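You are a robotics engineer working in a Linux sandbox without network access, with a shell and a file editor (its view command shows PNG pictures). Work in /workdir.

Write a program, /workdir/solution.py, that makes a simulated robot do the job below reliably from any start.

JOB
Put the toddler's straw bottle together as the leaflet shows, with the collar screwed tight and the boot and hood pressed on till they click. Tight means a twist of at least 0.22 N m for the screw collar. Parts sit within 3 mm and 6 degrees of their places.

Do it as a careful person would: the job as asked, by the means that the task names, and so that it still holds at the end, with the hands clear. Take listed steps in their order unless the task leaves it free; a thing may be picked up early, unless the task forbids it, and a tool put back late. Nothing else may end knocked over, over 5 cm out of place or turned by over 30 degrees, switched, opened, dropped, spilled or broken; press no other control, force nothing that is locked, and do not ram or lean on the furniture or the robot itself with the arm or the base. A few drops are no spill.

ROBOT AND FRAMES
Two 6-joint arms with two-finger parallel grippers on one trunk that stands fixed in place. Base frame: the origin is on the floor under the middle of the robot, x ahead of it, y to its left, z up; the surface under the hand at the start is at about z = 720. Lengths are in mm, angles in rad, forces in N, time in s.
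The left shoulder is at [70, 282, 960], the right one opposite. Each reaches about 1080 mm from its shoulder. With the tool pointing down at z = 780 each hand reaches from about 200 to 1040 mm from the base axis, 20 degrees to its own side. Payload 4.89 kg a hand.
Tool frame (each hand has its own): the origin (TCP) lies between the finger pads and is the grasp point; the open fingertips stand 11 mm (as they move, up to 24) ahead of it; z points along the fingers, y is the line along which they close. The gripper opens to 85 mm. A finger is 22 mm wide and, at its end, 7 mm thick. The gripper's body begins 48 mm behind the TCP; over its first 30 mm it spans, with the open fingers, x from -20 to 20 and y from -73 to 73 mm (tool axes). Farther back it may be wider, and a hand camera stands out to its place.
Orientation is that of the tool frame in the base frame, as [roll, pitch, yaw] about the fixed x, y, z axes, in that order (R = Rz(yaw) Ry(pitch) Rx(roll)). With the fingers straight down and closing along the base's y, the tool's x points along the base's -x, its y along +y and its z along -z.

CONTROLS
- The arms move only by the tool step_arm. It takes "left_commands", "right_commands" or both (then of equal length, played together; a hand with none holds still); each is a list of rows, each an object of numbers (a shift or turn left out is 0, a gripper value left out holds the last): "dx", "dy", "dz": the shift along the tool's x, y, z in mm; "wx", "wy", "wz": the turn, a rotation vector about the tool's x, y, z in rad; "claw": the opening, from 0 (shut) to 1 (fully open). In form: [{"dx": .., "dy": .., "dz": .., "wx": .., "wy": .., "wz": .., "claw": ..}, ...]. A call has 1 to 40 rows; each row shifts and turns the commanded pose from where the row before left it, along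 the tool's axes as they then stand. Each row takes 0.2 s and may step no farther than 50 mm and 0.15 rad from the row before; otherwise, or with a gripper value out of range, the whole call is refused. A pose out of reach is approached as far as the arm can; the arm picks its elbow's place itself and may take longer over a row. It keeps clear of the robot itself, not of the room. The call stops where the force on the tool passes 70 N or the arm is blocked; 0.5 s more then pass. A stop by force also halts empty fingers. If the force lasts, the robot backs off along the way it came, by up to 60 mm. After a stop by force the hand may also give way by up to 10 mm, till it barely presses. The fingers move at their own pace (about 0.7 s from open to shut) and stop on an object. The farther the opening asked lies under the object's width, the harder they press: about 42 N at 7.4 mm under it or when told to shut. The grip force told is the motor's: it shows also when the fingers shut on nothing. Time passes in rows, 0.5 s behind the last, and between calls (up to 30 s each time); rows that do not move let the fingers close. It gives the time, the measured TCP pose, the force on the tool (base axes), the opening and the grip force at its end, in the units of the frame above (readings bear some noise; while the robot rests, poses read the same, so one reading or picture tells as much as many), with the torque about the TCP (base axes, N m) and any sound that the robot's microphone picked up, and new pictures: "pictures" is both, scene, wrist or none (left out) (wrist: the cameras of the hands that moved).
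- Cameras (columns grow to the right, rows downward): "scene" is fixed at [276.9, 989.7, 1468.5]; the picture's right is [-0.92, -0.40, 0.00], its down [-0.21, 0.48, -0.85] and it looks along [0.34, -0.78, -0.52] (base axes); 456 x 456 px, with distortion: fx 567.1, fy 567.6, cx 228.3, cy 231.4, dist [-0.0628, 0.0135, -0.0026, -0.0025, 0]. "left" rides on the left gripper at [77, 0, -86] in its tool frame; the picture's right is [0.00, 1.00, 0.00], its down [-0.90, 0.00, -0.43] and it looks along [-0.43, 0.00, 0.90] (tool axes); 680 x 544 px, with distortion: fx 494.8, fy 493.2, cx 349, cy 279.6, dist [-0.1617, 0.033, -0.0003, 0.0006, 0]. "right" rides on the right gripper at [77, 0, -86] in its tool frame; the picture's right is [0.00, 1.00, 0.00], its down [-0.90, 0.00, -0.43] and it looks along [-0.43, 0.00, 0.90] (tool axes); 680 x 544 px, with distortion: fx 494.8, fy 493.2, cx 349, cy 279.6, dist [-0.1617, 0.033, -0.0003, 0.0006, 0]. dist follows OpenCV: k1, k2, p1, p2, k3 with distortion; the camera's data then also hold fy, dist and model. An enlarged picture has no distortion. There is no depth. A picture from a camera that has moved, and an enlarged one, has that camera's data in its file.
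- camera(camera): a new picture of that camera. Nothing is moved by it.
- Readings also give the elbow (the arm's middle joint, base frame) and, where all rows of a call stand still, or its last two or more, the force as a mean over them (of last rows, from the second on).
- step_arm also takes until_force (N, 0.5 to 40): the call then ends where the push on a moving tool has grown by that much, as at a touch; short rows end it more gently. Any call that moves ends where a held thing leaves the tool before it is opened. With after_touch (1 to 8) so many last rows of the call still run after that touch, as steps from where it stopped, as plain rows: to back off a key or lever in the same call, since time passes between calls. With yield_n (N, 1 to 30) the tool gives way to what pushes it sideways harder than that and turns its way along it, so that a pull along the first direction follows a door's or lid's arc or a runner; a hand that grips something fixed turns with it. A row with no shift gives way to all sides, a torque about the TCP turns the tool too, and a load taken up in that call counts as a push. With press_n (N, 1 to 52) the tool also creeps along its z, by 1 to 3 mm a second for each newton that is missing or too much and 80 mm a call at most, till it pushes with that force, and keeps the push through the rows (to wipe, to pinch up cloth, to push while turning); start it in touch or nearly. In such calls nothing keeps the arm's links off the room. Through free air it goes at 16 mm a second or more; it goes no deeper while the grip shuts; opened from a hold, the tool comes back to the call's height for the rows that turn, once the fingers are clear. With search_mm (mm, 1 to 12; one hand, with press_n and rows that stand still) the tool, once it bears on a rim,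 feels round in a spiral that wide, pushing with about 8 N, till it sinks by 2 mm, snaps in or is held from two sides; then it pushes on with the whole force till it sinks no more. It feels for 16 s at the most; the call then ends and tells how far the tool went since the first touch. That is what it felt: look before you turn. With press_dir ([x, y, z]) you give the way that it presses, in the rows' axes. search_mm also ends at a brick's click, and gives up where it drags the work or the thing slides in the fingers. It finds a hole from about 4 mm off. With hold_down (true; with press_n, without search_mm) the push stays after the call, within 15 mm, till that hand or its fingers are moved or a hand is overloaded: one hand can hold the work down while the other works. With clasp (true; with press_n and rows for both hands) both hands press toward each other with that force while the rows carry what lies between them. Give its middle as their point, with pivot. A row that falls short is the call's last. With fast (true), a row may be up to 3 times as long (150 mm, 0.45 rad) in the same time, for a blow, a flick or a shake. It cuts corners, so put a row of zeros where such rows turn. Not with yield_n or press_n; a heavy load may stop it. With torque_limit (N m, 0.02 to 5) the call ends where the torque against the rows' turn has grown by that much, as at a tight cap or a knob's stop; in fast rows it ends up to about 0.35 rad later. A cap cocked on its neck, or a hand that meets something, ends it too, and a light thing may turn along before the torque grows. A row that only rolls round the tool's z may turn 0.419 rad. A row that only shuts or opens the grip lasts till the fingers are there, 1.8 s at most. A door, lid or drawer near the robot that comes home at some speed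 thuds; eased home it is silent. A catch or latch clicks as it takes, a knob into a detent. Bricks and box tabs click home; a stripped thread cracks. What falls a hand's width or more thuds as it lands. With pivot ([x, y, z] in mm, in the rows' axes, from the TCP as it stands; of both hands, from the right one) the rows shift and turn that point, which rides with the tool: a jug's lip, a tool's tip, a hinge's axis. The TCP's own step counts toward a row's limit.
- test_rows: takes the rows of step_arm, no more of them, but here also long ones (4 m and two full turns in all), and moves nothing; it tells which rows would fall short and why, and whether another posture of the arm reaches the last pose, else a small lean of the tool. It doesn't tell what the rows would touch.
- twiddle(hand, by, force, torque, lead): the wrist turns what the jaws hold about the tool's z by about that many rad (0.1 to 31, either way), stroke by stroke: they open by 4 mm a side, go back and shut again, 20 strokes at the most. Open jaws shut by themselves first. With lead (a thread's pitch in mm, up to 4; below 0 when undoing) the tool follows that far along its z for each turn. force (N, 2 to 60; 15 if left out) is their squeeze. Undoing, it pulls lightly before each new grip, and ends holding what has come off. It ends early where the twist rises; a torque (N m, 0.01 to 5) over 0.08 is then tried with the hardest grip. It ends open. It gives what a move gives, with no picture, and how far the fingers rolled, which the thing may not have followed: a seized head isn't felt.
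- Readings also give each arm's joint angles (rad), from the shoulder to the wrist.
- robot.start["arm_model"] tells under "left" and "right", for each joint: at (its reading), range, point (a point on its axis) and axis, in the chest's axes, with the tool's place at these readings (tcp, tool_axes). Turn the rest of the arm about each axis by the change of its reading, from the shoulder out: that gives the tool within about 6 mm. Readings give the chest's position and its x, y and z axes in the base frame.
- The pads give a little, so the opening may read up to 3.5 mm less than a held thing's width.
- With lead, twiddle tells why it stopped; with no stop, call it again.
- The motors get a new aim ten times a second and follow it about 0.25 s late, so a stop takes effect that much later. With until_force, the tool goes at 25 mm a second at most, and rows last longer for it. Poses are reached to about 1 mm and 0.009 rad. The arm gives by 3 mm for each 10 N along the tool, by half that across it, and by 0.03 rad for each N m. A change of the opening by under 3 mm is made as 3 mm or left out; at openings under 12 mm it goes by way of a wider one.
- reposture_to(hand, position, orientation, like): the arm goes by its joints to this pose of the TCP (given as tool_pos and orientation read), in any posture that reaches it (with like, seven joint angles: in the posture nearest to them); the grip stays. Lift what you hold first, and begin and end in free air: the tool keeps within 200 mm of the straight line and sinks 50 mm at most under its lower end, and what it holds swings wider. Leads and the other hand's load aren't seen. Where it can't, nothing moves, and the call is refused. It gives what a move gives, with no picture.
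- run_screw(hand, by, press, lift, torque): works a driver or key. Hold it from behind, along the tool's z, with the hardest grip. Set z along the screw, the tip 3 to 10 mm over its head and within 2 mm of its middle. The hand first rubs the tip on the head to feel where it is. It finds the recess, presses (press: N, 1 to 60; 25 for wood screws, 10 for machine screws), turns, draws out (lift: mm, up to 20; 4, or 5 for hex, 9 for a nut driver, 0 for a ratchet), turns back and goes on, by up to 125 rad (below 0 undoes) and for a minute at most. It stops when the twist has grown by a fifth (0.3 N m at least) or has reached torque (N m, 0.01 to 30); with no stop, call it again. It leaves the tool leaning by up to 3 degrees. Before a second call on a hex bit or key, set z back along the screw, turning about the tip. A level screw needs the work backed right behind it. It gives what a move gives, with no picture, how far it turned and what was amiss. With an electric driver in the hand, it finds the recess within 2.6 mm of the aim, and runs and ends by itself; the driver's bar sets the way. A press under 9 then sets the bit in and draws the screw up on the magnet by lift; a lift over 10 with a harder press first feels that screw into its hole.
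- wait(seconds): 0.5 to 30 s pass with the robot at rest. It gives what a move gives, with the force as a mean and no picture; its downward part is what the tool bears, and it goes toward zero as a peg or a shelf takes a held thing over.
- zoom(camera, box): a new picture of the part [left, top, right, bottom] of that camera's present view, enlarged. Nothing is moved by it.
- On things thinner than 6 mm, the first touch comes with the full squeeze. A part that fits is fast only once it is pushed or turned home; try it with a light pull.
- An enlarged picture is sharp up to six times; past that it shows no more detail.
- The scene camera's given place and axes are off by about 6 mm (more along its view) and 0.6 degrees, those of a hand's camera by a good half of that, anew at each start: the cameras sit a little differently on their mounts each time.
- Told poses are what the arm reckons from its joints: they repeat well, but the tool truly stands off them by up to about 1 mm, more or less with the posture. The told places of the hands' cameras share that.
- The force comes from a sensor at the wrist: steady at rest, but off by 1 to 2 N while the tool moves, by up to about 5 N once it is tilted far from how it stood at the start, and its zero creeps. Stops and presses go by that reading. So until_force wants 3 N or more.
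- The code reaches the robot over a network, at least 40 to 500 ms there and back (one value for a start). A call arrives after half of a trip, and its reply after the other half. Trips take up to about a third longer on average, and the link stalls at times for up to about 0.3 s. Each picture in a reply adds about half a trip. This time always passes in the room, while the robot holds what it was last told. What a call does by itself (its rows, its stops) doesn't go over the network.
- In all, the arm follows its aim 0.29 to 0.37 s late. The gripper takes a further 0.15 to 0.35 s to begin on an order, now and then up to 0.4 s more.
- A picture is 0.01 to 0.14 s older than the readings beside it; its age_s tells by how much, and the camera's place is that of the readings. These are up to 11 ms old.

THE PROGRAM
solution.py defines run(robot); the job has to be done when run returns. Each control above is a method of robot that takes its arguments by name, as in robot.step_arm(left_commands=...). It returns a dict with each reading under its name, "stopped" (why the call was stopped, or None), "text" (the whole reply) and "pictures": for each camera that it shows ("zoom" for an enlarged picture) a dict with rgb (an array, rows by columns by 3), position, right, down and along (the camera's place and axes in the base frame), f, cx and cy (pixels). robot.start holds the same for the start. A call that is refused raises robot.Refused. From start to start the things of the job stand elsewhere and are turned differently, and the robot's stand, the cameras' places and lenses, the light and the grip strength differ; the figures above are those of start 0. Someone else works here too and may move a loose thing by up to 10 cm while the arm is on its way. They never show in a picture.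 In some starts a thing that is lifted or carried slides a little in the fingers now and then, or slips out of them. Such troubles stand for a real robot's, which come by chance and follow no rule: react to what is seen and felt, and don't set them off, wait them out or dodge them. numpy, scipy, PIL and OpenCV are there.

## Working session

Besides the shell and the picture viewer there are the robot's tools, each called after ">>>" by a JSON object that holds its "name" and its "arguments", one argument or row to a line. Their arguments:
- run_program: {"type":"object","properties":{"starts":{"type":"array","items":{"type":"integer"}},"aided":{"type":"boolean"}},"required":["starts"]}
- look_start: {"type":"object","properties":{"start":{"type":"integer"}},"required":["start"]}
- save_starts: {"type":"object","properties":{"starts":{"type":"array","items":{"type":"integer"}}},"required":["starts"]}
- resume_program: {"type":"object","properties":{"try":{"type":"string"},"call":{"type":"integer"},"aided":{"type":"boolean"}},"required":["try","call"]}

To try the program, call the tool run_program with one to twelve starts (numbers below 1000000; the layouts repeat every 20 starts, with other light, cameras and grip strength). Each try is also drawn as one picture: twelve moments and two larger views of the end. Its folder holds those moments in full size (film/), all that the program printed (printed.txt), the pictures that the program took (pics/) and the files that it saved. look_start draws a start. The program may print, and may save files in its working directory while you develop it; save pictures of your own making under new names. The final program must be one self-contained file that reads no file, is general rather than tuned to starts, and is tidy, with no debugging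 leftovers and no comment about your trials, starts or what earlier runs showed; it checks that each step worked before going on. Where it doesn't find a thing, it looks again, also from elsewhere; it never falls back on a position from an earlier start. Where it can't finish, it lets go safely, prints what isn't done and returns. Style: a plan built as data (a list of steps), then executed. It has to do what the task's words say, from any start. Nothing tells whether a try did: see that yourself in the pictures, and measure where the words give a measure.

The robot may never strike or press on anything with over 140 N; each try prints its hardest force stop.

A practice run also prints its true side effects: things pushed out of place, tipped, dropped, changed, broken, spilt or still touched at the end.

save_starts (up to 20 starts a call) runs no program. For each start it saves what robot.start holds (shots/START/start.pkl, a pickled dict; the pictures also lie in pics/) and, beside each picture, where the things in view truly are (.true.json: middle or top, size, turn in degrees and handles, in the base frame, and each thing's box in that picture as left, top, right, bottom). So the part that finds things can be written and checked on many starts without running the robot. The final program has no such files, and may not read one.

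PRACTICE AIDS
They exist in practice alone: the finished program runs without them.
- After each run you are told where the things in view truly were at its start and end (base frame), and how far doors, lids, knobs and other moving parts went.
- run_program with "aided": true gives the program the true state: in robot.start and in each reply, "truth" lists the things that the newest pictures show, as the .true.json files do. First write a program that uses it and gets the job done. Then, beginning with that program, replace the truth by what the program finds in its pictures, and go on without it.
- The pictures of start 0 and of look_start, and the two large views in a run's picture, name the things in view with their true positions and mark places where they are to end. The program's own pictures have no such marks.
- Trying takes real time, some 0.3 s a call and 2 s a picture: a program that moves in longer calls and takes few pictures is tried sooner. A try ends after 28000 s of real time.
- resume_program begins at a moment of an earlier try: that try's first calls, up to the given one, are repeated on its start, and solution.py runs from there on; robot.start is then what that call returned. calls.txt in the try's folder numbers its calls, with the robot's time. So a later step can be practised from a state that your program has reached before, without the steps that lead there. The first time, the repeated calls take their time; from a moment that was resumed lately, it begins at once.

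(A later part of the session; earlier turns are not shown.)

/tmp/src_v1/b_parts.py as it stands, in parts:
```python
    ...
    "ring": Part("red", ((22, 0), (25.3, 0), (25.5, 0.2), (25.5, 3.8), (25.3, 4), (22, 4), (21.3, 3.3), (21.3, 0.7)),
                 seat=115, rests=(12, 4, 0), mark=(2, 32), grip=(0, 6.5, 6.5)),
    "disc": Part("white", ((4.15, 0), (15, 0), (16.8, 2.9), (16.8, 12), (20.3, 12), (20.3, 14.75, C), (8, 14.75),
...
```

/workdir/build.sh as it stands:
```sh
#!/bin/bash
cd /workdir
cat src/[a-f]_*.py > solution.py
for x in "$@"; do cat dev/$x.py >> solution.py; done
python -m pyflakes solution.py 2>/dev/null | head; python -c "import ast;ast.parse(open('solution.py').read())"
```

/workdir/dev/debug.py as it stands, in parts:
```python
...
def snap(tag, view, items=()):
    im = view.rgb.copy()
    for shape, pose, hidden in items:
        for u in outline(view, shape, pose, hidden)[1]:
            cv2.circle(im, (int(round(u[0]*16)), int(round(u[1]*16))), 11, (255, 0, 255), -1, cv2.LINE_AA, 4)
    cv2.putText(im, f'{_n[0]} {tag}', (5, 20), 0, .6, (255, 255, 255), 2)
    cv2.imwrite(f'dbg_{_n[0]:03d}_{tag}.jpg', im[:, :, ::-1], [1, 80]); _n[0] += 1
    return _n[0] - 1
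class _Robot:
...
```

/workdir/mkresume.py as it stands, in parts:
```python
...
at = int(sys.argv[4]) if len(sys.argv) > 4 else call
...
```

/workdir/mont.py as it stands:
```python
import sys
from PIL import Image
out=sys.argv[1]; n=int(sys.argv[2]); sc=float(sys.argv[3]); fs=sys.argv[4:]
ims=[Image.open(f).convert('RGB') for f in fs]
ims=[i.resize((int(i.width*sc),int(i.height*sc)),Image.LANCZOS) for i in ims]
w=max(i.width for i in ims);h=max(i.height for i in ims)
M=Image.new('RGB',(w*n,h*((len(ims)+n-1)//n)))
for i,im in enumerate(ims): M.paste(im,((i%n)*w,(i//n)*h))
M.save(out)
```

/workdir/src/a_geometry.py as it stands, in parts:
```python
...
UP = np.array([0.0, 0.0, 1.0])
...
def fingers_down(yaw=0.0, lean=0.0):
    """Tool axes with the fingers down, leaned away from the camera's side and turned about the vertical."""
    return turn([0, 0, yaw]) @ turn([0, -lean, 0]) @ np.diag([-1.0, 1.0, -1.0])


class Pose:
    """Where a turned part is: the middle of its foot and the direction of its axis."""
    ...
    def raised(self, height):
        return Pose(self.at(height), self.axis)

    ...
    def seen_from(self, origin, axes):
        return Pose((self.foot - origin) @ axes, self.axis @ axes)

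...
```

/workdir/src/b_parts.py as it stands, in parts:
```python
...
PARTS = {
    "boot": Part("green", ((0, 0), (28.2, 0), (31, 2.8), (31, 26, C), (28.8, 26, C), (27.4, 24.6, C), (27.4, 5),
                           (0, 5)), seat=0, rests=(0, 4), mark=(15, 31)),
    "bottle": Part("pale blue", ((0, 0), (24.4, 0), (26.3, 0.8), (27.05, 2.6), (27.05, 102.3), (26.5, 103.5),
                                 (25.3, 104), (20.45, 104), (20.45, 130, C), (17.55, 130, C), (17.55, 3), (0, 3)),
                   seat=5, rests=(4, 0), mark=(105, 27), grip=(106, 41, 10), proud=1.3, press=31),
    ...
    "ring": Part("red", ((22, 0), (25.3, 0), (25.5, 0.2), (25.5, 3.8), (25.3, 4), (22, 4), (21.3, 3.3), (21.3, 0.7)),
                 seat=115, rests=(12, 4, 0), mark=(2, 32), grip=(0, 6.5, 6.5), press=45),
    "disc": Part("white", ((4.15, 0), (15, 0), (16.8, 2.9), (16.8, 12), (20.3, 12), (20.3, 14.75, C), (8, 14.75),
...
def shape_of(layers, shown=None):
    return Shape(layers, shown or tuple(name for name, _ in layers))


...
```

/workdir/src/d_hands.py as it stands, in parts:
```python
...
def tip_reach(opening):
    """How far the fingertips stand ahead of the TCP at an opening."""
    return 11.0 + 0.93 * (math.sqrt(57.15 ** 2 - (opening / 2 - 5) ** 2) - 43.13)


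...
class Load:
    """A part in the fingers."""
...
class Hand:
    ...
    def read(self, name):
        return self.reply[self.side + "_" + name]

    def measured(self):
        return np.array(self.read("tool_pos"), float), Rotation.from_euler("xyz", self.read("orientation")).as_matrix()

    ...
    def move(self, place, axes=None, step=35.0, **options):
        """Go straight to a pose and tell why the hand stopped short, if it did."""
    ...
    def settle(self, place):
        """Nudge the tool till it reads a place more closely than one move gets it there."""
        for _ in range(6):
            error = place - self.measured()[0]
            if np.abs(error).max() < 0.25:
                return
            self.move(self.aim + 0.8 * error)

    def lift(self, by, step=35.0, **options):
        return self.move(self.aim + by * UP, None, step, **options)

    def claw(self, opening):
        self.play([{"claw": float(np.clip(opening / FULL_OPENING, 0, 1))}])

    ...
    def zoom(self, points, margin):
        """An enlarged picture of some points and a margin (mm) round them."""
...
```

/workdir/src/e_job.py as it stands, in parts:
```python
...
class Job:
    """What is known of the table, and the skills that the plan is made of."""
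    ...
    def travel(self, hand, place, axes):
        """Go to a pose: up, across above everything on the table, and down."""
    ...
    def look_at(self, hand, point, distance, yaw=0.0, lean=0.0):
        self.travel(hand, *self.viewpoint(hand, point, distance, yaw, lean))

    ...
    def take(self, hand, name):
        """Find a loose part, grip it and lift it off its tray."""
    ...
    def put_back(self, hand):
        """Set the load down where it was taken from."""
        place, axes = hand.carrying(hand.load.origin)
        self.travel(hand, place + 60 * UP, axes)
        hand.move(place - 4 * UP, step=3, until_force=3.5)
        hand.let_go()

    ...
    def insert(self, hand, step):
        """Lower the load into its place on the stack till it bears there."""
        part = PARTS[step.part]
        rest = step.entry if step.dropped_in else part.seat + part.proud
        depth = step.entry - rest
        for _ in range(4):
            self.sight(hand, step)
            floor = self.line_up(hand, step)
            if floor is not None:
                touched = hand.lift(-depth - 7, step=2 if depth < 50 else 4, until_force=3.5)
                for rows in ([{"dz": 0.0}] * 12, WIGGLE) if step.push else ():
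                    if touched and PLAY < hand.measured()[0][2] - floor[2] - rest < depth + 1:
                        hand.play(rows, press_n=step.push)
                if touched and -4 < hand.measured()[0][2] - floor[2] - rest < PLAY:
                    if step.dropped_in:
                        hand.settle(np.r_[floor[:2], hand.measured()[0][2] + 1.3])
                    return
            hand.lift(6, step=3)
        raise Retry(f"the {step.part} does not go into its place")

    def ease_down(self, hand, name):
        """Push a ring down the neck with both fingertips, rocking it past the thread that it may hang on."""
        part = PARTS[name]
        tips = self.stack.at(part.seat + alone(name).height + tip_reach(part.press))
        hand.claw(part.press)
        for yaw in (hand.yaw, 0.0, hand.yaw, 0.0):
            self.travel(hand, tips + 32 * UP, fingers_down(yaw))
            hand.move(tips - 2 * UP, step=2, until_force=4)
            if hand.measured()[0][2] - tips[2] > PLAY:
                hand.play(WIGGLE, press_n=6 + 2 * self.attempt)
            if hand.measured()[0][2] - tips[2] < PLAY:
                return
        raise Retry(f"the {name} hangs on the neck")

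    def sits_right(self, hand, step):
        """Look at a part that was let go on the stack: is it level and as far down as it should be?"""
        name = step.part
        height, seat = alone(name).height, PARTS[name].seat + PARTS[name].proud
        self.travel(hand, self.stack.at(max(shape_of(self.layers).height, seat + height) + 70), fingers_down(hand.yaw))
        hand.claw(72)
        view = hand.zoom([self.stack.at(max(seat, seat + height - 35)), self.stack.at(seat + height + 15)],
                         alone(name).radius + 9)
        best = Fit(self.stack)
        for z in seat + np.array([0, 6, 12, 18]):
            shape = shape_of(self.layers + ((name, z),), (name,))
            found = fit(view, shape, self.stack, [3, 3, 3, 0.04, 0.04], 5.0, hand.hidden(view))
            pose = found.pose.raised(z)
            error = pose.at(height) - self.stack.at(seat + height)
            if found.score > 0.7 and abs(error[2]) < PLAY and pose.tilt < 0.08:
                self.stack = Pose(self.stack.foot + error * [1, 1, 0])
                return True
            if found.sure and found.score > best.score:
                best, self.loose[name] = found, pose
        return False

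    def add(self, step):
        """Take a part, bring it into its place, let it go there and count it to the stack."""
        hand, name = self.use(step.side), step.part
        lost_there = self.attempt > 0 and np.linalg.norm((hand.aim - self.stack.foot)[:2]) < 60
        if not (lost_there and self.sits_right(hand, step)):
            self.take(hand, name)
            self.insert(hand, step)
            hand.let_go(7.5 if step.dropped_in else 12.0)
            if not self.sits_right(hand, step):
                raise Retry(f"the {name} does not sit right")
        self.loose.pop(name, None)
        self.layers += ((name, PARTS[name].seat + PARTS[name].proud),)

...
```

```bash
cd /workdir; r=$(ls -d runs/* | tail -1); tail -24 $r/log.txt | cut -c1-170
```

```text
  c149 t220.8 l n1  p[711.5, 197.6, 756.3] o[-3.14 -0.01  1.57] F[-0.4, 0.6, 0.3] Mz0.0 w6.5  
  c150 t222.2 l n3  p[711.6, 197.5, 762.4] o[-3.14 -0.    1.57] F[0.1, 1.8, -1.0] Mz-0.01 w6.5  
  c151 t223.7 l n3  p[711.4, 197.9, 807.1] o[-3.14 -0.    1.57] F[0.7, 1.2, -0.3] Mz0.0 w6.5  
  c152 t225.5 l n4  p[711.9, 197.0, 929.8] o[-3.14 -0.    1.57] F[0.0, 1.3, 0.2] Mz0.0 w6.5  
  c153 t227.4 l n5  p[671.9, 41.8, 928.3] o[ 3.14 -0.01  1.57] F[0.3, 1.2, -0.6] Mz0.01 w6.5  
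  #1 c154 held ring [649.05  42.21 904.2 ] ax [ 8.43 -0.54] in tool [  0.7  -22.73  23.84] [6.08 7.42] foot 0.98 sup 0.99 fill 0.99
  #2 c155 meas bottle [649.08  67.89 720.02] dtop [-0.64  0.36  0.03] ax [-1.35 -0.25] sup 0.98 fill 0.52
  c156 t229.9 l n1  p[671.5, 67.4, 928.7] o[ 3.14 -0.02  1.57] F[-0.2, 0.4, -1.5] Mz0.01 w6.5  
  c157 t232.4 l n4 {'until_force': 4} p[671.9, 67.1, 889.1] o[ 3.14 -0.02  1.57] F[0.2, 0.9, -0.4] Mz0.01 w6.5  
  #3 c158 held ring [649.2   67.93 865.37] ax [ 1.94 -8.69] in tool [  0.7  -22.71  23.8 ] [5.22 6.77] foot 1.00 sup 0.99 fill 0.97
  #4 c159 meas bottle [649.01  67.92 720.06] dtop [0.05 0.04 0.04] ax [-0.51 -0.19] sup 0.93 fill 0.56
  c160 t235.0 l n3 {'until_force': 4} p[671.3, 67.7, 880.6] o[ 3.14 -0.02  1.57] F[-0.1, 0.5, 0.1] Mz0.01 w6.5  
  c161 t236.4 l n4 {'until_force': 3.5} p[671.4, 67.7, 879.5] o[ 3.14 -0.02  1.57] F[-0.1, 0.7, 0.9] Mz0.02 w6.5 stopped in row 3 (left hand): the force on the tool chang
  c162 t237.4 l n1  p[670.8, 66.7, 880.6] o[ 3.14 -0.02  1.57] F[0.0, 1.0, 0.6] Mz0.02 w6.5  
OFF [-0.78 -0.45  0.  ] got [-0.85 -0.37 -0.2 ]
  c163 t238.9 l n1  p[670.9, 66.7, 880.5] o[ 3.14 -0.02  1.57] F[0.1, 1.1, 0.7] Mz0.02 w14.0  
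  c164 t240.5 l n3  p[670.4, 66.1, 925.7] o[ 3.14 -0.02  1.57] F[0.0, 1.6, -0.1] Mz0.0 w14.0  
  c165 t241.6 l n1  p[670.3, 66.0, 929.8] o[ 3.14 -0.02  1.57] F[0.6, 1.5, -0.3] Mz0.0 w14.0  
  c166 t242.8 l n1  p[648.5, 66.8, 929.9] o[-3.14 -0.01  1.57] F[0.5, 1.4, -0.1] Mz0.01 w14.0  
  c167 t243.9 l n1  p[648.5, 66.7, 924.7] o[-3.14 -0.01  1.57] F[0.3, 0.9, -0.3] Mz0.02 w14.0  
  c168 t245.8 l n1  p[648.6, 66.7, 924.8] o[-3.14 -0.01  1.57] F[0.0, 0.8, 0.0] Mz0.02 w72.4  
  #5 c169 insp ring [649.91  68.46 720.4 ] dtop [ 1.15 -0.12  0.37] ax [ 1.12 -6.03] sup 0.90 fill 0.94
!! The bottle is put together.
cpu 1.1812984599999998
```

```bash
cd /workdir; ls runs | tail -3; tail -12 solution.py
```

```text
032_start58
033_start58
034_start58
    import dataclasses
    PLAN = (dataclasses.replace(_first, skill=_again),) + PLAN[1:]
    FULL = FULL[:8] + PLAN

import os
_settle = Hand.settle
def _s(self, place):
    a = int.from_bytes(os.urandom(2), 'big') / 65536 * 6.283; off = 0.9 * np.array([math.cos(a), math.sin(a), 0])
    _settle(self, place + off); log('OFF', off, 'got', self.measured()[0] - place)
Hand.settle = _s
ATTEMPTS = 1
Job.clear_away = lambda self: None
```

>>> {"name": "resume_program", "arguments": {
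  "try": "027_start58",
  "call": 135
}}

```text
start 58: the program ran to its end; ended at 247 s after 35 calls; force stops 0; side effects: none; picture: runs/035_start58/film.png
truly, at the start (base frame, mm): bottle boot middle [649.0, 68.0, 733.0], turned -148.0 degrees; handle ring middle [813.0, 237.0, 760.0], turned -88.0 degrees; neck ring middle [689.0, 197.0, 734.0], turned 2.0 degrees; straw disc middle [654.0, -94.0, 736.0], turned 0.0 degrees; valve straw middle [815.0, -182.0, 795.0], turned 0.0 degrees; drinking spout middle [655.0, -184.0, 745.0], turned 0.0 degrees; toddler bottle middle [686.0, 292.0, 789.0], turned -88.0 degrees; screw collar middle [734.0, -93.0, 740.0], turned 0.0 degrees; spout hood middle [816.0, -97.0, 745.0], turned 0.0 degrees; lid parts tray middle [735.0, -138.0, 742.0], turned -90.0 degrees; straw bottle tray middle [748.0, 245.0, 756.0], turned -88.0 degrees
truly, at the end (base frame, mm): bottle boot middle [650.0, 68.0, 733.0], turned -148.0 degrees; handle ring middle [650.0, 68.0, 803.0], turned -90.0 degrees; neck ring middle [650.0, 68.0, 837.0], turned 1.0 degrees; straw disc middle [654.0, -94.0, 736.0], turned 0.0 degrees; valve straw middle [815.0, -182.0, 795.0], turned 0.0 degrees; drinking spout middle [655.0, -184.0, 745.0], turned 0.0 degrees; toddler bottle middle [650.0, 68.0, 790.0], turned -88.0 degrees; screw collar middle [734.0, -93.0, 740.0], turned 0.0 degrees; spout hood middle [816.0, -97.0, 745.0], turned 0.0 degrees; straw bottle tray middle [748.0, 244.0, 756.0], turned -88.0 degrees; lid parts tray middle [735.0, -138.0, 742.0], turned -90.0 degrees; straw bottle leaflet middle [1004.0, 50.0, 853.0], turned -89.0 degrees
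c170 The bottle is put together.
```

>>> {"name": "resume_program", "arguments": {
  "try": "027_start58",
  "call": 135
}}

```text
start 58: the program ran to its end; ended at 252 s after 40 calls; force stops 0; side effects: none; picture: runs/036_start58/film.png
truly, at the start (base frame, mm): bottle boot middle [649.0, 68.0, 733.0], turned -148.0 degrees; handle ring middle [813.0, 237.0, 760.0], turned -88.0 degrees; neck ring middle [689.0, 197.0, 734.0], turned 2.0 degrees; straw disc middle [654.0, -94.0, 736.0], turned 0.0 degrees; valve straw middle [815.0, -182.0, 795.0], turned 0.0 degrees; drinking spout middle [655.0, -184.0, 745.0], turned 0.0 degrees; toddler bottle middle [686.0, 292.0, 789.0], turned -88.0 degrees; screw collar middle [734.0, -93.0, 740.0], turned 0.0 degrees; spout hood middle [816.0, -97.0, 745.0], turned 0.0 degrees; lid parts tray middle [735.0, -138.0, 742.0], turned -90.0 degrees; straw bottle tray middle [748.0, 245.0, 756.0], turned -88.0 degrees
truly, at the end (base frame, mm): bottle boot middle [650.0, 68.0, 733.0], turned -148.0 degrees; handle ring middle [650.0, 68.0, 803.0], turned -90.0 degrees; neck ring middle [649.0, 69.0, 837.0], turned 0.0 degrees; straw disc middle [654.0, -94.0, 736.0], turned 0.0 degrees; valve straw middle [815.0, -182.0, 795.0], turned 0.0 degrees; drinking spout middle [655.0, -184.0, 745.0], turned 0.0 degrees; toddler bottle middle [650.0, 68.0, 790.0], turned -88.0 degrees; screw collar middle [734.0, -93.0, 740.0], turned 0.0 degrees; spout hood middle [816.0, -97.0, 745.0], turned 0.0 degrees; straw bottle tray middle [748.0, 245.0, 756.0], turned -88.0 degrees; lid parts tray middle [735.0, -138.0, 742.0], turned -90.0 degrees; straw bottle leaflet middle [1004.0, 50.0, 853.0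], turned -89.0 degrees
c175 The bottle is put together.
```

>>> {"name": "resume_program", "arguments": {
  "try": "027_start58",
  "call": 135
}}

```text
start 58: the program ran to its end; ended at 252 s after 40 calls; force stops 0; side effects: none; picture: runs/037_start58/film.png
truly, at the start (base frame, mm): bottle boot middle [649.0, 68.0, 733.0], turned -148.0 degrees; handle ring middle [813.0, 237.0, 760.0], turned -88.0 degrees; neck ring middle [689.0, 197.0, 734.0], turned 2.0 degrees; straw disc middle [654.0, -94.0, 736.0], turned 0.0 degrees; valve straw middle [815.0, -182.0, 795.0], turned 0.0 degrees; drinking spout middle [655.0, -184.0, 745.0], turned 0.0 degrees; toddler bottle middle [686.0, 292.0, 789.0], turned -88.0 degrees; screw collar middle [734.0, -93.0, 740.0], turned 0.0 degrees; spout hood middle [816.0, -97.0, 745.0], turned 0.0 degrees; lid parts tray middle [735.0, -138.0, 742.0], turned -90.0 degrees; straw bottle tray middle [748.0, 245.0, 756.0], turned -88.0 degrees
truly, at the end (base frame, mm): bottle boot middle [650.0, 68.0, 733.0], turned -148.0 degrees; handle ring middle [650.0, 68.0, 803.0], turned -90.0 degrees; neck ring middle [650.0, 68.0, 837.0], turned 0.0 degrees; straw disc middle [654.0, -94.0, 736.0], turned 0.0 degrees; valve straw middle [815.0, -182.0, 795.0], turned 0.0 degrees; drinking spout middle [655.0, -184.0, 745.0], turned 0.0 degrees; toddler bottle middle [650.0, 68.0, 790.0], turned -88.0 degrees; screw collar middle [734.0, -93.0, 740.0], turned 0.0 degrees; spout hood middle [816.0, -97.0, 745.0], turned 0.0 degrees; straw bottle tray middle [748.0, 245.0, 756.0], turned -88.0 degrees; lid parts tray middle [735.0, -138.0, 742.0], turned -90.0 degrees; straw bottle leaflet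 middle [1004.0, 50.0, 853.0], turned -89.0 degrees
c175 The bottle is put together.
```

>>> {"name": "resume_program", "arguments": {
  "try": "027_start58",
  "call": 135
}}

```text
start 58: the program ran to its end; ended at 253 s after 40 calls; force stops 0; side effects: none; picture: runs/038_start58/film.png
truly, at the start (base frame, mm): bottle boot middle [649.0, 68.0, 733.0], turned -148.0 degrees; handle ring middle [813.0, 237.0, 760.0], turned -88.0 degrees; neck ring middle [689.0, 197.0, 734.0], turned 2.0 degrees; straw disc middle [654.0, -94.0, 736.0], turned 0.0 degrees; valve straw middle [815.0, -182.0, 795.0], turned 0.0 degrees; drinking spout middle [655.0, -184.0, 745.0], turned 0.0 degrees; toddler bottle middle [686.0, 292.0, 789.0], turned -88.0 degrees; screw collar middle [734.0, -93.0, 740.0], turned 0.0 degrees; spout hood middle [816.0, -97.0, 745.0], turned 0.0 degrees; lid parts tray middle [735.0, -138.0, 742.0], turned -90.0 degrees; straw bottle tray middle [748.0, 245.0, 756.0], turned -88.0 degrees
truly, at the end (base frame, mm): bottle boot middle [650.0, 68.0, 733.0], turned -148.0 degrees; handle ring middle [650.0, 68.0, 803.0], turned -90.0 degrees; neck ring middle [650.0, 68.0, 837.0], turned 0.0 degrees; straw disc middle [654.0, -94.0, 736.0], turned 0.0 degrees; valve straw middle [815.0, -182.0, 795.0], turned 0.0 degrees; drinking spout middle [655.0, -184.0, 745.0], turned 0.0 degrees; toddler bottle middle [650.0, 68.0, 790.0], turned -88.0 degrees; screw collar middle [734.0, -93.0, 740.0], turned 0.0 degrees; spout hood middle [816.0, -97.0, 745.0], turned 0.0 degrees; straw bottle tray middle [748.0, 245.0, 756.0], turned -88.0 degrees; lid parts tray middle [735.0, -138.0, 742.0], turned -90.0 degrees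; straw bottle leaflet middle [1004.0, 50.0, 853.0], turned -89.0 degrees
c175 The bottle is put together.
```

```bash
cd /workdir; for r in $(ls -d runs/* | tail -4); do echo $r; grep -A1 "OFF" $r/log.txt | cut -c1-150; grep "insp" $r/log.txt | cut -c1-150; done
```

```text
runs/035_start58
OFF [0.75 0.5  0.  ] got [ 0.74  0.7  -0.2 ]
  c164 t239.5 l n1  p[672.2, 68.1, 880.6] o[ 3.13 -0.01  1.58] F[0.0, 1.1, 0.3] Mz0.0 w14.0  
  #5 c170 insp ring [649.59  68.38 720.68] dtop [0.72 0.55 0.73] ax [-0.36  0.23] sup 0.93 fill 0.94
runs/036_start58
OFF [ 0.13 -0.89  0.  ] got [ 0.47 -1.56 -0.8 ]
  c169 t244.9 l n1  p[672.0, 66.2, 880.2] o[ 3.13 -0.01  1.58] F[-0.3, 1.3, -0.1] Mz0.01 w14.0  
  #5 c175 insp ring [652.96  70.12 721.32] dtop [-0.49  1.66  1.28] ax [-37.41  -5.7 ] sup 0.95 fill 0.85
runs/037_start58
OFF [-0.1  -0.89  0.  ] got [-0.13 -0.41 -0.3 ]
  c169 t244.8 l n1  p[671.9, 66.6, 880.3] o[-3.14 -0.01  1.58] F[-0.4, 0.8, -0.6] Mz0.0 w14.0  
  #5 c175 insp ring [649.88  68.18 720.36] dtop [1.03 0.54 0.31] ax [1.05 1.77] sup 0.90 fill 0.95
runs/038_start58
OFF [0.45 0.78 0.  ] got [-0.55  0.9  -0.2 ]
  c169 t245.2 l n1  p[671.1, 68.7, 880.6] o[ 3.13 -0.01  1.57] F[0.0, 0.4, -0.6] Mz-0.01 w14.0  
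  #5 c175 insp ring [649.72  68.01 720.58] dtop [ 1.14 -0.11  0.51] ax [ 2.31 -0.61] sup 0.88 fill 0.91
```

```bash
cd /workdir; for r in 036 037 038; do grep -B8 "OFF" runs/${r}_start58/log.txt | cut -c1-130; done
```

```text
  c161 t235.2 l n3 {'until_force': 4} p[671.5, 67.4, 880.8] o[ 3.13 -0.01  1.58] F[0.1, 1.0, -0.3] Mz0.0 w6.5  
  c162 t236.9 l n4 {'until_force': 3.5} p[671.8, 67.7, 879.6] o[ 3.13 -0.01  1.58] F[-0.3, 1.1, 0.3] Mz0.01 w6.5 stopped in row 4 
  c163 t238.0 l n1  p[671.4, 67.2, 880.5] o[ 3.13 -0.01  1.58] F[0.1, 0.8, 0.3] Mz0.0 w6.5  
  c164 t239.1 l n1  p[671.8, 66.4, 880.2] o[ 3.13 -0.01  1.58] F[-0.2, 0.9, -0.2] Mz-0.01 w6.5  
  c165 t240.2 l n1  p[671.0, 67.0, 881.3] o[ 3.13 -0.01  1.58] F[0.1, 0.5, -0.7] Mz0.0 w6.5  
  c166 t241.3 l n1  p[672.8, 67.3, 881.1] o[ 3.13 -0.01  1.58] F[0.1, 0.4, 0.1] Mz0.01 w6.5  
  c167 t242.4 l n1  p[671.2, 67.1, 881.5] o[ 3.13 -0.01  1.58] F[0.3, 0.5, -0.3] Mz0.01 w6.5  
  c168 t243.5 l n1  p[672.0, 66.2, 880.1] o[ 3.13 -0.01  1.58] F[-0.4, 1.4, 0.0] Mz0.0 w6.5  
OFF [ 0.13 -0.89  0.  ] got [ 0.47 -1.56 -0.8 ]
  c161 t235.3 l n3 {'until_force': 4} p[671.7, 67.0, 880.7] o[-3.14 -0.01  1.57] F[0.0, 1.1, -0.2] Mz0.01 w6.5  
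  c162 t236.7 l n4 {'until_force': 3.5} p[672.6, 67.8, 879.3] o[-3.14 -0.01  1.57] F[0.0, 1.0, 0.3] Mz0.02 w6.5 stopped in row 3 (
  c163 t237.8 l n1  p[671.0, 66.0, 880.5] o[-3.14 -0.01  1.57] F[0.4, 0.9, -0.6] Mz0.0 w6.5  
  c164 t238.9 l n1  p[672.6, 66.2, 880.3] o[-3.14 -0.01  1.57] F[0.3, 1.5, -0.2] Mz0.01 w6.5  
  c165 t240.0 l n1  p[671.0, 66.1, 880.5] o[-3.14 -0.01  1.57] F[0.4, 1.0, -1.1] Mz0.01 w6.5  
  c166 t241.1 l n1  p[672.8, 66.3, 880.3] o[-3.14 -0.01  1.57] F[1.1, 1.3, -0.4] Mz-0.02 w6.5  
  c167 t242.2 l n1  p[672.0, 65.5, 881.6] o[-3.14 -0.01  1.57] F[-0.2, 0.6, -0.9] Mz0.0 w6.5  
  c168 t243.3 l n1  p[671.9, 66.6, 880.3] o[-3.14 -0.01  1.57] F[-0.6, 0.4, -0.9] Mz-0.01 w6.5  
OFF [-0.1  -0.89  0.  ] got [-0.13 -0.41 -0.3 ]
  c161 t235.4 l n3 {'until_force': 4} p[671.6, 67.5, 881.8] o[ 3.13 -0.01  1.57] F[0.7, 1.0, -0.2] Mz0.0 w6.5  
  c162 t237.1 l n4 {'until_force': 3.5} p[671.5, 67.6, 879.6] o[ 3.13 -0.01  1.57] F[-0.1, 1.4, 0.4] Mz0.01 w6.5 stopped in row 4 
  c163 t238.2 l n1  p[672.3, 68.4, 880.5] o[ 3.13 -0.01  1.57] F[0.5, 1.0, -0.5] Mz0.0 w6.5  
  c164 t239.3 l n1  p[672.2, 68.4, 880.6] o[ 3.13 -0.01  1.57] F[0.3, 1.0, -0.5] Mz0.0 w6.5  
  c165 t240.4 l n1  p[672.2, 68.4, 880.5] o[ 3.13 -0.01  1.57] F[0.2, 1.1, -0.5] Mz0.0 w6.5  
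  c166 t241.5 l n1  p[672.2, 68.4, 880.5] o[ 3.13 -0.01  1.57] F[0.3, 0.9, -0.6] Mz0.0 w6.5  
  c167 t242.6 l n1  p[672.2, 68.3, 881.6] o[ 3.13 -0.01  1.57] F[0.1, 1.0, -0.4] Mz-0.02 w6.5  
  c168 t243.7 l n1  p[671.0, 68.5, 880.7] o[ 3.13 -0.01  1.57] F[0.1, 0.7, -0.4] Mz0.0 w6.5  
OFF [0.45 0.78 0.  ] got [-0.55  0.9  -0.2 ]
```

```bash
cd /workdir; for r in runs/02[2-7]*; do echo -n "$r: "; grep -m2 "insp ring" $r/log.txt | sed -e 's/.*dtop/dtop/' | tr '\n' '|' | cut -c1-170; echo; done; echo; for p in bottle handles disc straw spout collar hood; do echo -n "$p: "; for r in runs/02[4-7]*; do grep -m1 "insp $p" $r/log.txt | sed -e 's/.*sup \([0-9.]*\) fill \([0-9.]*\)/\1/' | tr '\n' ' '; done; echo; done
```

```text
runs/022_start10: 
runs/022_start5: 
runs/022_start6: 
runs/022_start7: 
runs/022_start8: 
runs/022_start9: 
runs/023_start6: dtop [0.25 0.26 0.07] ax [-0.17 -3.13] sup 0.91 fill 0.94|

runs/023_start7: dtop [1.1  0.2  0.02] ax [-1.7  -3.12] sup 0.88 fill 0.94|dtop [ 0.67  1.48 -2.68] ax [28.22 20.06] sup 0.85 fill 0.79|

runs/023_start9: dtop [0.77 0.28 0.08] ax [ 5.49 -2.  ] sup 0.77 fill 0.89|dtop [ 0.39  1.47 -2.78] ax [23.17 23.7 ] sup 0.80 fill 0.77|

runs/024_start11: dtop [0.32 0.18 0.29] ax [-3.76 -5.55] sup 0.89 fill 0.90|

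runs/024_start12: dtop [0.39 0.5  0.33] ax [-1.63 -5.51] sup 0.97 fill 0.91|

runs/024_start13: dtop [ 0.81 -0.07  0.44] ax [ 3.15 -0.33] sup 0.92 fill 0.89|

runs/024_start14: dtop [-0.34 -0.08  0.53] ax [ 2.4  -2.47] sup 0.84 fill 0.92|dtop [-0.83  0.75 -3.51] ax [-39.6  -33.88] sup 0.76 fill 0.81|

runs/024_start15: dtop [0.84 0.26 0.03] ax [7.03 3.4 ] sup 0.81 fill 0.87|dtop [ 0.84  0.28 -5.88] ax [7.83 3.17] sup 0.73 fill 0.79|

runs/024_start16: dtop [0.64 0.42 0.21] ax [4.02 4.05] sup 0.81 fill 0.94|dtop [ 0.19  1.56 -3.04] ax [17.3  13.57] sup 0.81 fill 0.77|

runs/026_start12: dtop [ 0.64 -0.27  0.47] ax [ 4.99 -6.92] sup 0.91 fill 0.87|dtop [ 0.26  0.71 -3.35] ax [-0.84  2.86] sup 0.85 fill 0.76|

runs/026_start15: dtop [ 0.06 -0.06  0.33] ax [ 2.44 -0.99] sup 0.81 fill 0.87|dtop [-0.24  0.98 -3.37] ax [10.07 10.49] sup 0.77 fill 0.76|

runs/026_start7: dtop [0.41 0.61 0.2 ] ax [ 0.61 -7.08] sup 0.99 fill 0.94|dtop [-0.06  1.82 -2.34] ax [0.21 8.15] sup 0.87 fill 0.80|

runs/027_start40: dtop [0.65 0.09 0.37] ax [ 0.76 -1.76] sup 0.91 fill 0.88|dtop [ 0.2   1.25 -2.87] ax [14.61 14.13] sup 0.85 fill 0.78|

runs/027_start41: 
runs/027_start42: dtop [-0.03 -0.54  0.71] ax [  1.97 -13.23] sup 0.88 fill 0.95|dtop [-0.44  0.47 -2.97] ax [ -9.23 -32.3 ] sup 0.83 fill 0.85|

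runs/027_start43: dtop [ 0.46 -0.02  0.02] ax [-0.37 -2.83] sup 0.80 fill 0.93|dtop [ 0.09  1.06 -3.42] ax [6.53 0.2 ] sup 0.81 fill 0.73|

runs/027_start44: dtop [ 1.1 -2.8  3.1] ax [-2.61  7.86] sup 0.70 fill 0.96|dtop [ 0.58 -1.4   1.02] ax [7.08 6.81] sup 0.75 fill 0.99|

runs/027_start45: dtop [-0.07  0.26  0.44] ax [0.04 1.32] sup 0.85 fill 0.93|dtop [-0.41  1.37 -3.2 ] ax [1.63 3.25] sup 0.76 fill 0.73|

runs/027_start48: dtop [ 1.73 -3.54 -0.91] ax [ 63.77 -41.67] sup 0.70 fill 0.95|dtop [ 1.44 -3.05 -0.33] ax [22.46 -8.35] sup 0.64 fill 0.90|

runs/027_start49: dtop [0.87 0.21 0.46] ax [ 2.32 -2.06] sup 0.91 fill 0.91|dtop [ 0.48  1.23 -2.95] ax [-1.13 19.52] sup 0.87 fill 0.78|

runs/027_start50: dtop [ 0.88 -0.44  0.23] ax [ 2.19 -2.44] sup 0.87 fill 0.89|dtop [ 0.8  -0.01 -4.19] ax [36.61 11.69] sup 0.79 fill 0.89|

runs/027_start57: dtop [ 1.06 -0.36  0.81] ax [ 4.07 -1.12] sup 0.89 fill 0.92|dtop [ 1.06 -0.33 -5.11] ax [ 4.12 -7.14] sup 0.82 fill 0.85|

runs/027_start58: dtop [0.25 2.13 1.05] ax [  2.38 -33.89] sup 0.60 fill 0.29|dtop [ 0.2   1.67 -0.93] ax [  9.74 -46.17] sup 0.53 fill 0.29|

runs/027_start59: dtop [ 0.74 -1.97  0.16] ax [ 12.1  -26.17] sup 0.61 fill 0.65|dtop [ 0.49 -1.99  0.35] ax [  2.57 -19.49] sup 0.56 fill 0.69|


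bottle: 0.92 0.93 0.97 0.93 0.91 0.94 0.93 0.94 0.97 0.94 0.94 0.96 0.95 0.96 0.96 0.96 0.95 0.99 0.94 0.91 
handles: 0.94 0.96 0.96 0.94 0.93 0.94 0.96 0.94 0.97 0.97 0.95 0.95 0.96 0.96 0.94 0.96 0.96 0.94 0.97 0.94 
disc: 0.97 1.00 0.92 0.96 0.99 0.99 0.99 0.98 0.98 0.98 0.98 0.99 0.99 0.96 0.97 0.95 
straw: 0.98 1.00 1.00 0.98 1.00 1.00 1.00 0.97 1.00 1.00 1.00 1.00 1.00 1.00 1.00 
spout: 0.91 0.98 0.96 0.97 1.00 0.99 0.99 0.96 0.99 1.00 0.99 0.98 0.98 0.95 0.98 
collar: 0.91 0.96 0.93 0.92 0.92 0.98 0.92 0.92 0.94 0.95 0.94 0.96 0.94 0.90 0.96 
hood: 1.00 1.00 1.00 1.00 1.00 1.00 0.99 1.00 1.00 1.00 0.99 1.00 0.98 
```

```bash
cd /workdir; python - <<'EOF'
import re
p='src/d_hands.py'; s=open(p).read()
s=s.replace('''            if np.abs(error).max() < 0.25:
                return
            self.move(self.aim + 0.8 * error)
''','''            if np.linalg.norm(error) < 0.7:
                return
            self.move(self.aim + 0.6 * error)
''')
open(p,'w').write(s)
p='src/b_parts.py'; s=open(p).read()
s=s.replace("grip=(0, 6.5, 6.5), press=45)","grip=(0, 6.5, 6.5))")
open(p,'w').write(s)
p='src/e_job.py'; s=open(p).read()
s=s.replace('''                    if step.dropped_in:
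                        hand.settle(np.r_[floor[:2], hand.measured()[0][2] + 1.3])
''','''                    if step.dropped_in:  # a finger that bore on the rim would drag the bottle along as it opens
                        hand.settle(np.r_[floor[:2], hand.measured()[0][2] + 1.6])
''')
a=s.index('    def ease_down('); b=s.index('    def sits_right(')
s=s[:a]+'''    def unhook(self, hand, step):
        """Pinch a ring that hangs askew on the bottle's rim, across the way it gives, and lay it back on its tray."""
        pinch = self.stack.at(PARTS[step.part].seat + 5 + tip_reach(46))
        for yaw in (1.57, 0.0, 0.8, -0.8):
            hand.claw(64)
            self.travel(hand, pinch + 40 * UP, fingers_down(yaw))
            if hand.move(pinch, step=8, until_force=4):
                continue
            hand.claw(46)
            if hand.opening < 48:
                held = self.stack.raised(step.entry - 8).seen_from(*hand.measured())
                hand.load = Load(step.part, held, self.loose[step.part], hand.opening, yaw)
                hand.lift(30, step=5)
                return self.put_back(hand)

'''+s[b:]
s=s.replace('''        self.travel(hand, self.stack.at(max(shape_of(self.layers).height, seat + height) + 70), fingers_down(hand.yaw))
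        hand.claw(72)
''','''        top = self.stack.at(max(shape_of(self.layers).height, seat + height))
        hand.claw(72)
        self.look_at(hand, top, 175, hand.yaw, -0.44 * step.dropped_in)
''')
s=s.replace('''            if found.sure and found.score > best.score:
''','''            if found.sure and found.score > best.score and not step.dropped_in:
''')
s=s.replace('''        if not (lost_there and self.sits_right(hand, step)):
            self.take(hand, name)
''','''        if not (lost_there and self.sits_right(hand, step)):
            if lost_there and step.dropped_in and name in self.loose:
                self.unhook(hand, step)
            self.take(hand, name)
''')
open(p,'w').write(s)
EOF
grep -n "def sits_right" -A26 src/e_job.py; python mkresume.py 027_start58 135 8 167 9; ./build.sh debug resume
```

```text
288:    def sits_right(self, hand, step):
289-        """Look at a part that was let go on the stack: is it level and as far down as it should be?"""
290-        name = step.part
291-        height, seat = alone(name).height, PARTS[name].seat + PARTS[name].proud
292-        top = self.stack.at(max(shape_of(self.layers).height, seat + height))
293-        hand.claw(72)
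294-        self.look_at(hand, top, 175, hand.yaw, -0.44 * step.dropped_in)
295-        view = hand.zoom([self.stack.at(max(seat, seat + height - 35)), self.stack.at(seat + height + 15)],
296-                         alone(name).radius + 9)
297-        best = Fit(self.stack)
298-        for z in seat + np.array([0, 6, 12, 18]):
299-            shape = shape_of(self.layers + ((name, z),), (name,))
300-            found = fit(view, shape, self.stack, [3, 3, 3, 0.04, 0.04], 5.0, hand.hidden(view))
301-            pose = found.pose.raised(z)
302-            error = pose.at(height) - self.stack.at(seat + height)
303-            if found.score > 0.7 and abs(error[2]) < PLAY and pose.tilt < 0.08:
304-                self.stack = Pose(self.stack.foot + error * [1, 1, 0])
305-                return True
306-            if found.sure and found.score > best.score and not step.dropped_in:
307-                best, self.loose[name] = found, pose
308-        return False
309-
310-    def add(self, step):
311-        """Take a part, bring it into its place, let it go there and count it to the stack."""
312-        hand, name = self.use(step.side), step.part
313-        lost_there = self.attempt > 0 and np.linalg.norm((hand.aim - self.stack.foot)[:2]) < 60
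314-        if not (lost_there and self.sits_right(hand, step)):
(('boot', 0.0), ('bottle', 5), ('handles', 109.0)) 8
```

>>> {"name": "resume_program", "arguments": {
  "try": "027_start58",
  "call": 167
}}

```text
start 58: the program ran to its end; ended at 343 s after 56 calls; force stops 0; side effects: none; picture: runs/039_start58/film.png
truly, at the start (base frame, mm): bottle boot middle [649.0, 68.0, 733.0], turned -148.0 degrees; handle ring middle [813.0, 237.0, 760.0], turned -88.0 degrees; neck ring middle [689.0, 197.0, 734.0], turned 2.0 degrees; straw disc middle [654.0, -94.0, 736.0], turned 0.0 degrees; valve straw middle [815.0, -182.0, 795.0], turned 0.0 degrees; drinking spout middle [655.0, -184.0, 745.0], turned 0.0 degrees; toddler bottle middle [686.0, 292.0, 789.0], turned -88.0 degrees; screw collar middle [734.0, -93.0, 740.0], turned 0.0 degrees; spout hood middle [816.0, -97.0, 745.0], turned 0.0 degrees; lid parts tray middle [735.0, -138.0, 742.0], turned -90.0 degrees; straw bottle tray middle [748.0, 245.0, 756.0], turned -88.0 degrees
truly, at the end (base frame, mm): bottle boot middle [649.0, 68.0, 733.0], turned -148.0 degrees; handle ring middle [649.0, 68.0, 803.0], turned -90.0 degrees; neck ring middle [651.0, 68.0, 850.0], turned 3.0 degrees; straw disc middle [654.0, -94.0, 736.0], turned 0.0 degrees; valve straw middle [815.0, -182.0, 795.0], turned 0.0 degrees; drinking spout middle [655.0, -184.0, 745.0], turned 0.0 degrees; toddler bottle middle [649.0, 68.0, 790.0], turned -88.0 degrees; screw collar middle [734.0, -93.0, 740.0], turned 0.0 degrees; spout hood middle [816.0, -97.0, 745.0], turned 0.0 degrees
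c220 Stopped: the ring is nowhere to be seen. Not done: put the neck ring on.
```

```bash
cd /workdir; r=$(ls -d runs/* | tail -1); sed -e 's/ o\[[^]]*\]//' $r/log.txt | cut -c1-140 | head -50; python mont.py /tmp/m.png 5 0.45 $r/dbg_*
```

```text
== put the neck ring on (call 169)
  c170 t247.8 l n1  p[650.1, 67.7, 925.0] F[0.3, 0.7, -0.3] Mz0.01 w72.4  
  c171 t248.8 l n1  p[650.0, 67.8, 930.1] F[0.3, 0.9, -0.9] Mz0.0 w72.4  
  c172 t250.6 l n4  p[648.9, 35.4, 931.3] F[-1.3, 1.1, -1.0] Mz-0.05 w72.4  
  c173 t251.8 l n1  p[649.1, 35.6, 919.4] F[-0.9, 0.0, -0.9] Mz-0.02 w72.4  
  #0 c174 insp ring [648.74  65.47 719.6 ] dtop [-0.64 -1.72 -0.4 ] ax [1.31 2.57] sup 0.63 fill 0.75
  #1 c174 insp ring [648.69  67.47 722.35] dtop [-0.73  0.24  2.36] ax [0.93 2.13] sup 0.62 fill 0.97
  #2 c174 insp ring [649.4   64.24 720.52] dtop [-0.67  0.6   0.47] ax [-4.   29.41] sup 0.64 fill 0.95
  #3 c174 insp ring [648.77  66.85 720.03] dtop [ 2.08 -0.25  0.01] ax [20.82  2.91] sup 0.50 fill 0.60
  c175 t254.4 l n1  p[648.9, 35.3, 919.7] F[-1.6, 0.3, -1.1] Mz-0.07 w64.4  
  c176 t255.5 l n1  p[649.1, 35.4, 930.9] F[-0.7, 0.3, -1.7] Mz-0.04 w64.4  
  c177 t261.0 l n23  p[649.8, 67.7, 930.4] F[-0.2, 0.2, -0.7] Mz0.01 w64.4  
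  c178 t262.1 l n1  p[649.5, 67.8, 901.8] F[0.1, 1.4, -0.3] Mz0.01 w64.4  
  c179 t264.6 l n6 {'until_force': 4} p[649.7, 68.0, 861.1] F[0.5, 1.3, 0.1] Mz0.01 w64.4  
  c180 t266.2 l n1  p[649.7, 68.0, 861.2] F[0.4, 1.0, 0.2] Mz0.01 w46.4 stopped in row 1 (left hand): the held thing left the tool; the comm
  c181 t268.5 l n7  p[649.6, 68.1, 891.2] F[0.6, 0.8, -1.1] Mz-0.01 w46.4  
  c182 t269.7 l n2  p[649.2, 68.4, 930.2] F[0.6, 1.1, -1.2] Mz0.0 w46.4  
  c183 t271.4 l n4  p[690.5, 197.9, 930.2] F[-0.1, 1.0, -1.4] Mz0.01 w46.4  
  c184 t273.1 l n4  p[690.3, 197.6, 805.6] F[0.0, 0.8, -1.3] Mz0.02 w46.4  
  c185 t278.4 l n22 {'until_force': 3.5} p[691.1, 197.4, 745.6] F[1.0, 1.5, 0.5] Mz0.02 w46.4 stopped in row 22 (left hand): the force on th
  c186 t280.0 l n1  p[691.0, 197.4, 745.6] F[1.0, 1.3, 0.3] Mz0.01 w58.3  
  c187 t281.6 l n4  p[690.7, 197.4, 790.3] F[0.4, 1.7, 0.0] Mz-0.01 w58.3  
  c188 t283.1 l n1  p[690.8, 197.4, 790.4] F[0.2, 1.7, -0.1] Mz0.0 w71.3  
  c189 t284.8 l n4  p[691.0, 198.0, 929.8] F[-0.6, 1.3, -1.1] Mz0.0 w71.3  
  c190 t288.1 l n12  p[688.9, 197.7, 929.4] F[0.2, 1.0, -0.9] Mz0.01 w71.3  
  c191 t289.9 l n4  p[689.2, 197.5, 810.5] F[-0.5, 0.3, -0.6] Mz0.0 w71.3  
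  #4 c192 meas ring [676.93 203.21 731.13] dtop [-12.48   6.24  -0.42] ax [-2.   -1.74] sup 0.15 fill 0.00
  c193 t292.1 l n4  p[688.8, 197.9, 929.5] F[0.0, 0.3, -0.5] Mz-0.01 w71.3  
  c194 t293.8 l n4  p[672.0, 197.5, 1059.3] F[1.8, 0.6, -0.1] Mz0.03 w71.3  
  c196 t296.1 l n3  p[752.5, 220.4, 1059.9] F[1.6, 0.1, -0.7] Mz0.01 w71.3  
  c198 t299.7 l n10  p[695.8, -106.9, 1046.2] F[0.8, 1.3, -0.1] Mz0.0 w71.3  
  c200 t302.4 l n5  p[664.4, 30.2, 1059.9] F[1.6, 1.2, -0.8] Mz0.06 w71.3  
  c202 t304.7 l n3  p[754.2, 45.8, 1057.7] F[0.7, 0.7, -1.1] Mz0.02 w71.3  
  c204 t308.0 l n8  p[545.4, 181.6, 1059.7] F[2.4, 1.2, -0.7] Mz0.06 w71.3  
  c206 t311.9 l n11  p[541.1, -181.0, 1060.9] F[1.4, 1.1, -0.6] Mz0.06 w71.3  
  #5 c208 meas ring [712.81 165.39 732.11] dtop [1.33 0.57 0.11] ax [-10.6   -3.52] sup 0.50 fill 0.39
  #6 c209 meas ring [716.87 170.87 724.53] dtop [-1.77  3.8   0.53] ax [-30.11  -2.38] sup 0.48 fill 0.39
  #7 c210 meas ring [719.24 174.22 720.48] dtop [-1.68  4.08  0.48] ax [-22.01  -7.18] sup 0.51 fill 0.43
  c211 t318.6 l n18  p[706.3, 400.5, 1060.0] F[1.7, 1.0, 0.2] Mz0.05 w71.3  
  c213 t324.1 l n20  p[614.9, -278.6, 1027.9] F[1.6, 0.9, 0.3] Mz-0.07 w71.3  
  c215 t327.6 l n10  p[415.1, 0.9, 1060.9] F[1.1, 0.4, 0.4] Mz0.02 w71.3  
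  c217 t331.5 l n12  p[761.5, 205.2, 1061.1] F[1.4, 1.3, 1.3] Mz-0.01 w71.3  
  c219 t335.2 l n10  p[727.4, -141.2, 1055.2] F[1.5, 1.4, 0.7] Mz-0.05 w71.3  
!! Stopped: the ring is nowhere to be seen. Not done: put the neck ring on.
  c221 t337.0 l n1  p[727.7, -141.1, 1060.1] F[1.5, 0.4, 0.8] Mz-0.07 w71.3  
  c222 t341.5 l n18  p[433.2, 381.7, 1059.7] F[0.2, 0.8, -0.8] Mz0.01 w71.3  
  c223 t342.6 r n1  p[430.3, -380.1, 1060.1] F[0.3, 0.1, -0.2] Mz0.01 w85.3  
cpu 5.02585237
```

View /tmp/m.png

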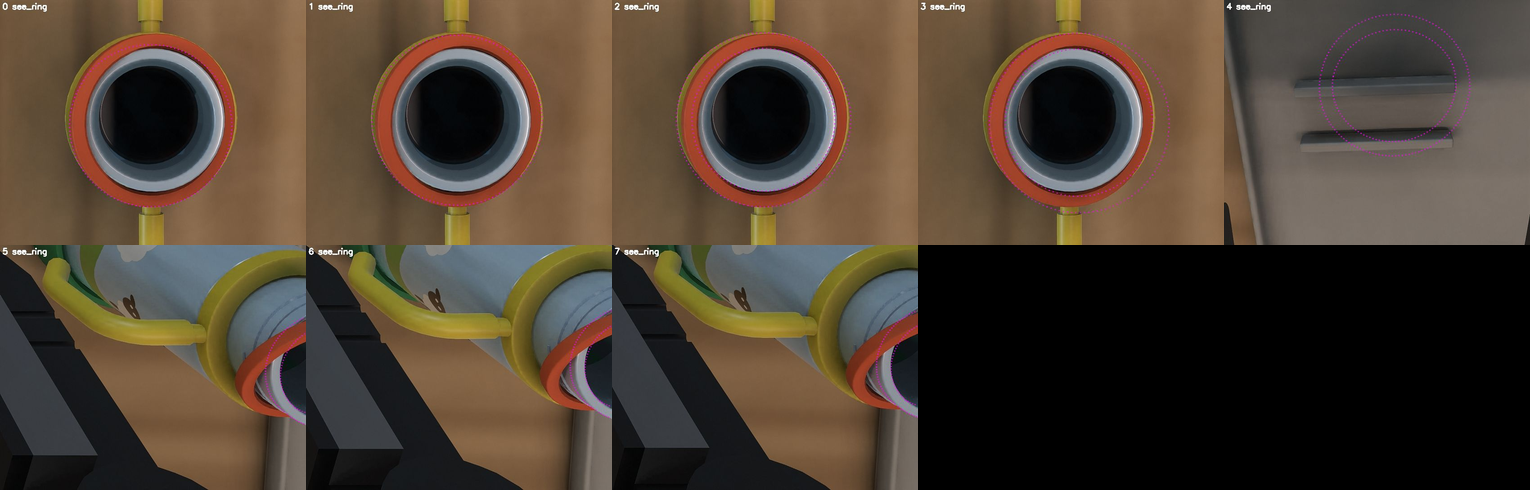

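```bash
cd /workdir; cat > dev/x2.py <<'EOF'

def run(robot):
    robot = _Robot(robot)
    job = Job(robot); hand = job.hands['left']
    def look(tag, z=126):
        v = hand.zoom(job.stack.at(z), 45); snap(tag, v)
    ring = Pose(job.stack.at(128) + [-0.8, 0, 0], [0.3, -0.07, 0.95])
    for tag, axes, place, w in (('vert47.5', fingers_down(1.57), job.stack.at(117 + tip_reach(48)) + [1.5, 0, 0], 47.5),
                                ('tilt48', ring.frame @ fingers_down(1.57), ring.at(tip_reach(48) - 3) + [1.5, 0, 0], 47.5),
                                ('side48', fingers_down(0), job.stack.at(120 + tip_reach(48)), 49)):
        hand.claw(62)
        job.travel(hand, place + 40 * UP, axes)
        hand.move(place, step=8, until_force=4)
        hand.claw(w); look(tag + 'pinch')
        hand.lift(6, step=2); look('up6', 130)
        hand.lift(14, step=4); look('up20', 135)
        hand.lift(-20, step=4, until_force=3)
        hand.claw(62); look('open')
        hand.lift(40)
EOF
./build.sh debug resume x2
```

```text
(no output)
```

>>> {"name": "resume_program", "arguments": {
  "try": "027_start58",
  "call": 167
}}

```text
start 58: the program ran to its end; ended at 309 s after 47 calls; force stops 0; side effects: none; picture: runs/040_start58/film.png
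truly, at the start (base frame, mm): bottle boot middle [649.0, 68.0, 733.0], turned -148.0 degrees; handle ring middle [813.0, 237.0, 760.0], turned -88.0 degrees; neck ring middle [689.0, 197.0, 734.0], turned 2.0 degrees; straw disc middle [654.0, -94.0, 736.0], turned 0.0 degrees; valve straw middle [815.0, -182.0, 795.0], turned 0.0 degrees; drinking spout middle [655.0, -184.0, 745.0], turned 0.0 degrees; toddler bottle middle [686.0, 292.0, 789.0], turned -88.0 degrees; screw collar middle [734.0, -93.0, 740.0], turned 0.0 degrees; spout hood middle [816.0, -97.0, 745.0], turned 0.0 degrees; lid parts tray middle [735.0, -138.0, 742.0], turned -90.0 degrees; straw bottle tray middle [748.0, 245.0, 756.0], turned -88.0 degrees
truly, at the end (base frame, mm): bottle boot middle [649.0, 68.0, 733.0], turned -148.0 degrees; handle ring middle [649.0, 68.0, 803.0], turned -90.0 degrees; neck ring middle [649.0, 68.0, 837.0], turned 14.0 degrees; straw disc middle [654.0, -94.0, 736.0], turned 0.0 degrees; valve straw middle [815.0, -182.0, 795.0], turned 0.0 degrees; drinking spout middle [655.0, -184.0, 745.0], turned 0.0 degrees; toddler bottle middle [649.0, 68.0, 790.0], turned -88.0 degrees; screw collar middle [734.0, -93.0, 740.0], turned 0.0 degrees; spout hood middle [816.0, -97.0, 745.0], turned 0.0 degrees; straw bottle tray middle [748.0, 245.0, 756.0], turned -88.0 degrees; lid parts tray middle [735.0, -138.0, 742.0], turned -90.0 degrees; straw bottle leaflet middle [1004.0, 50.0, 853.0], turned -89.0 degrees
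```

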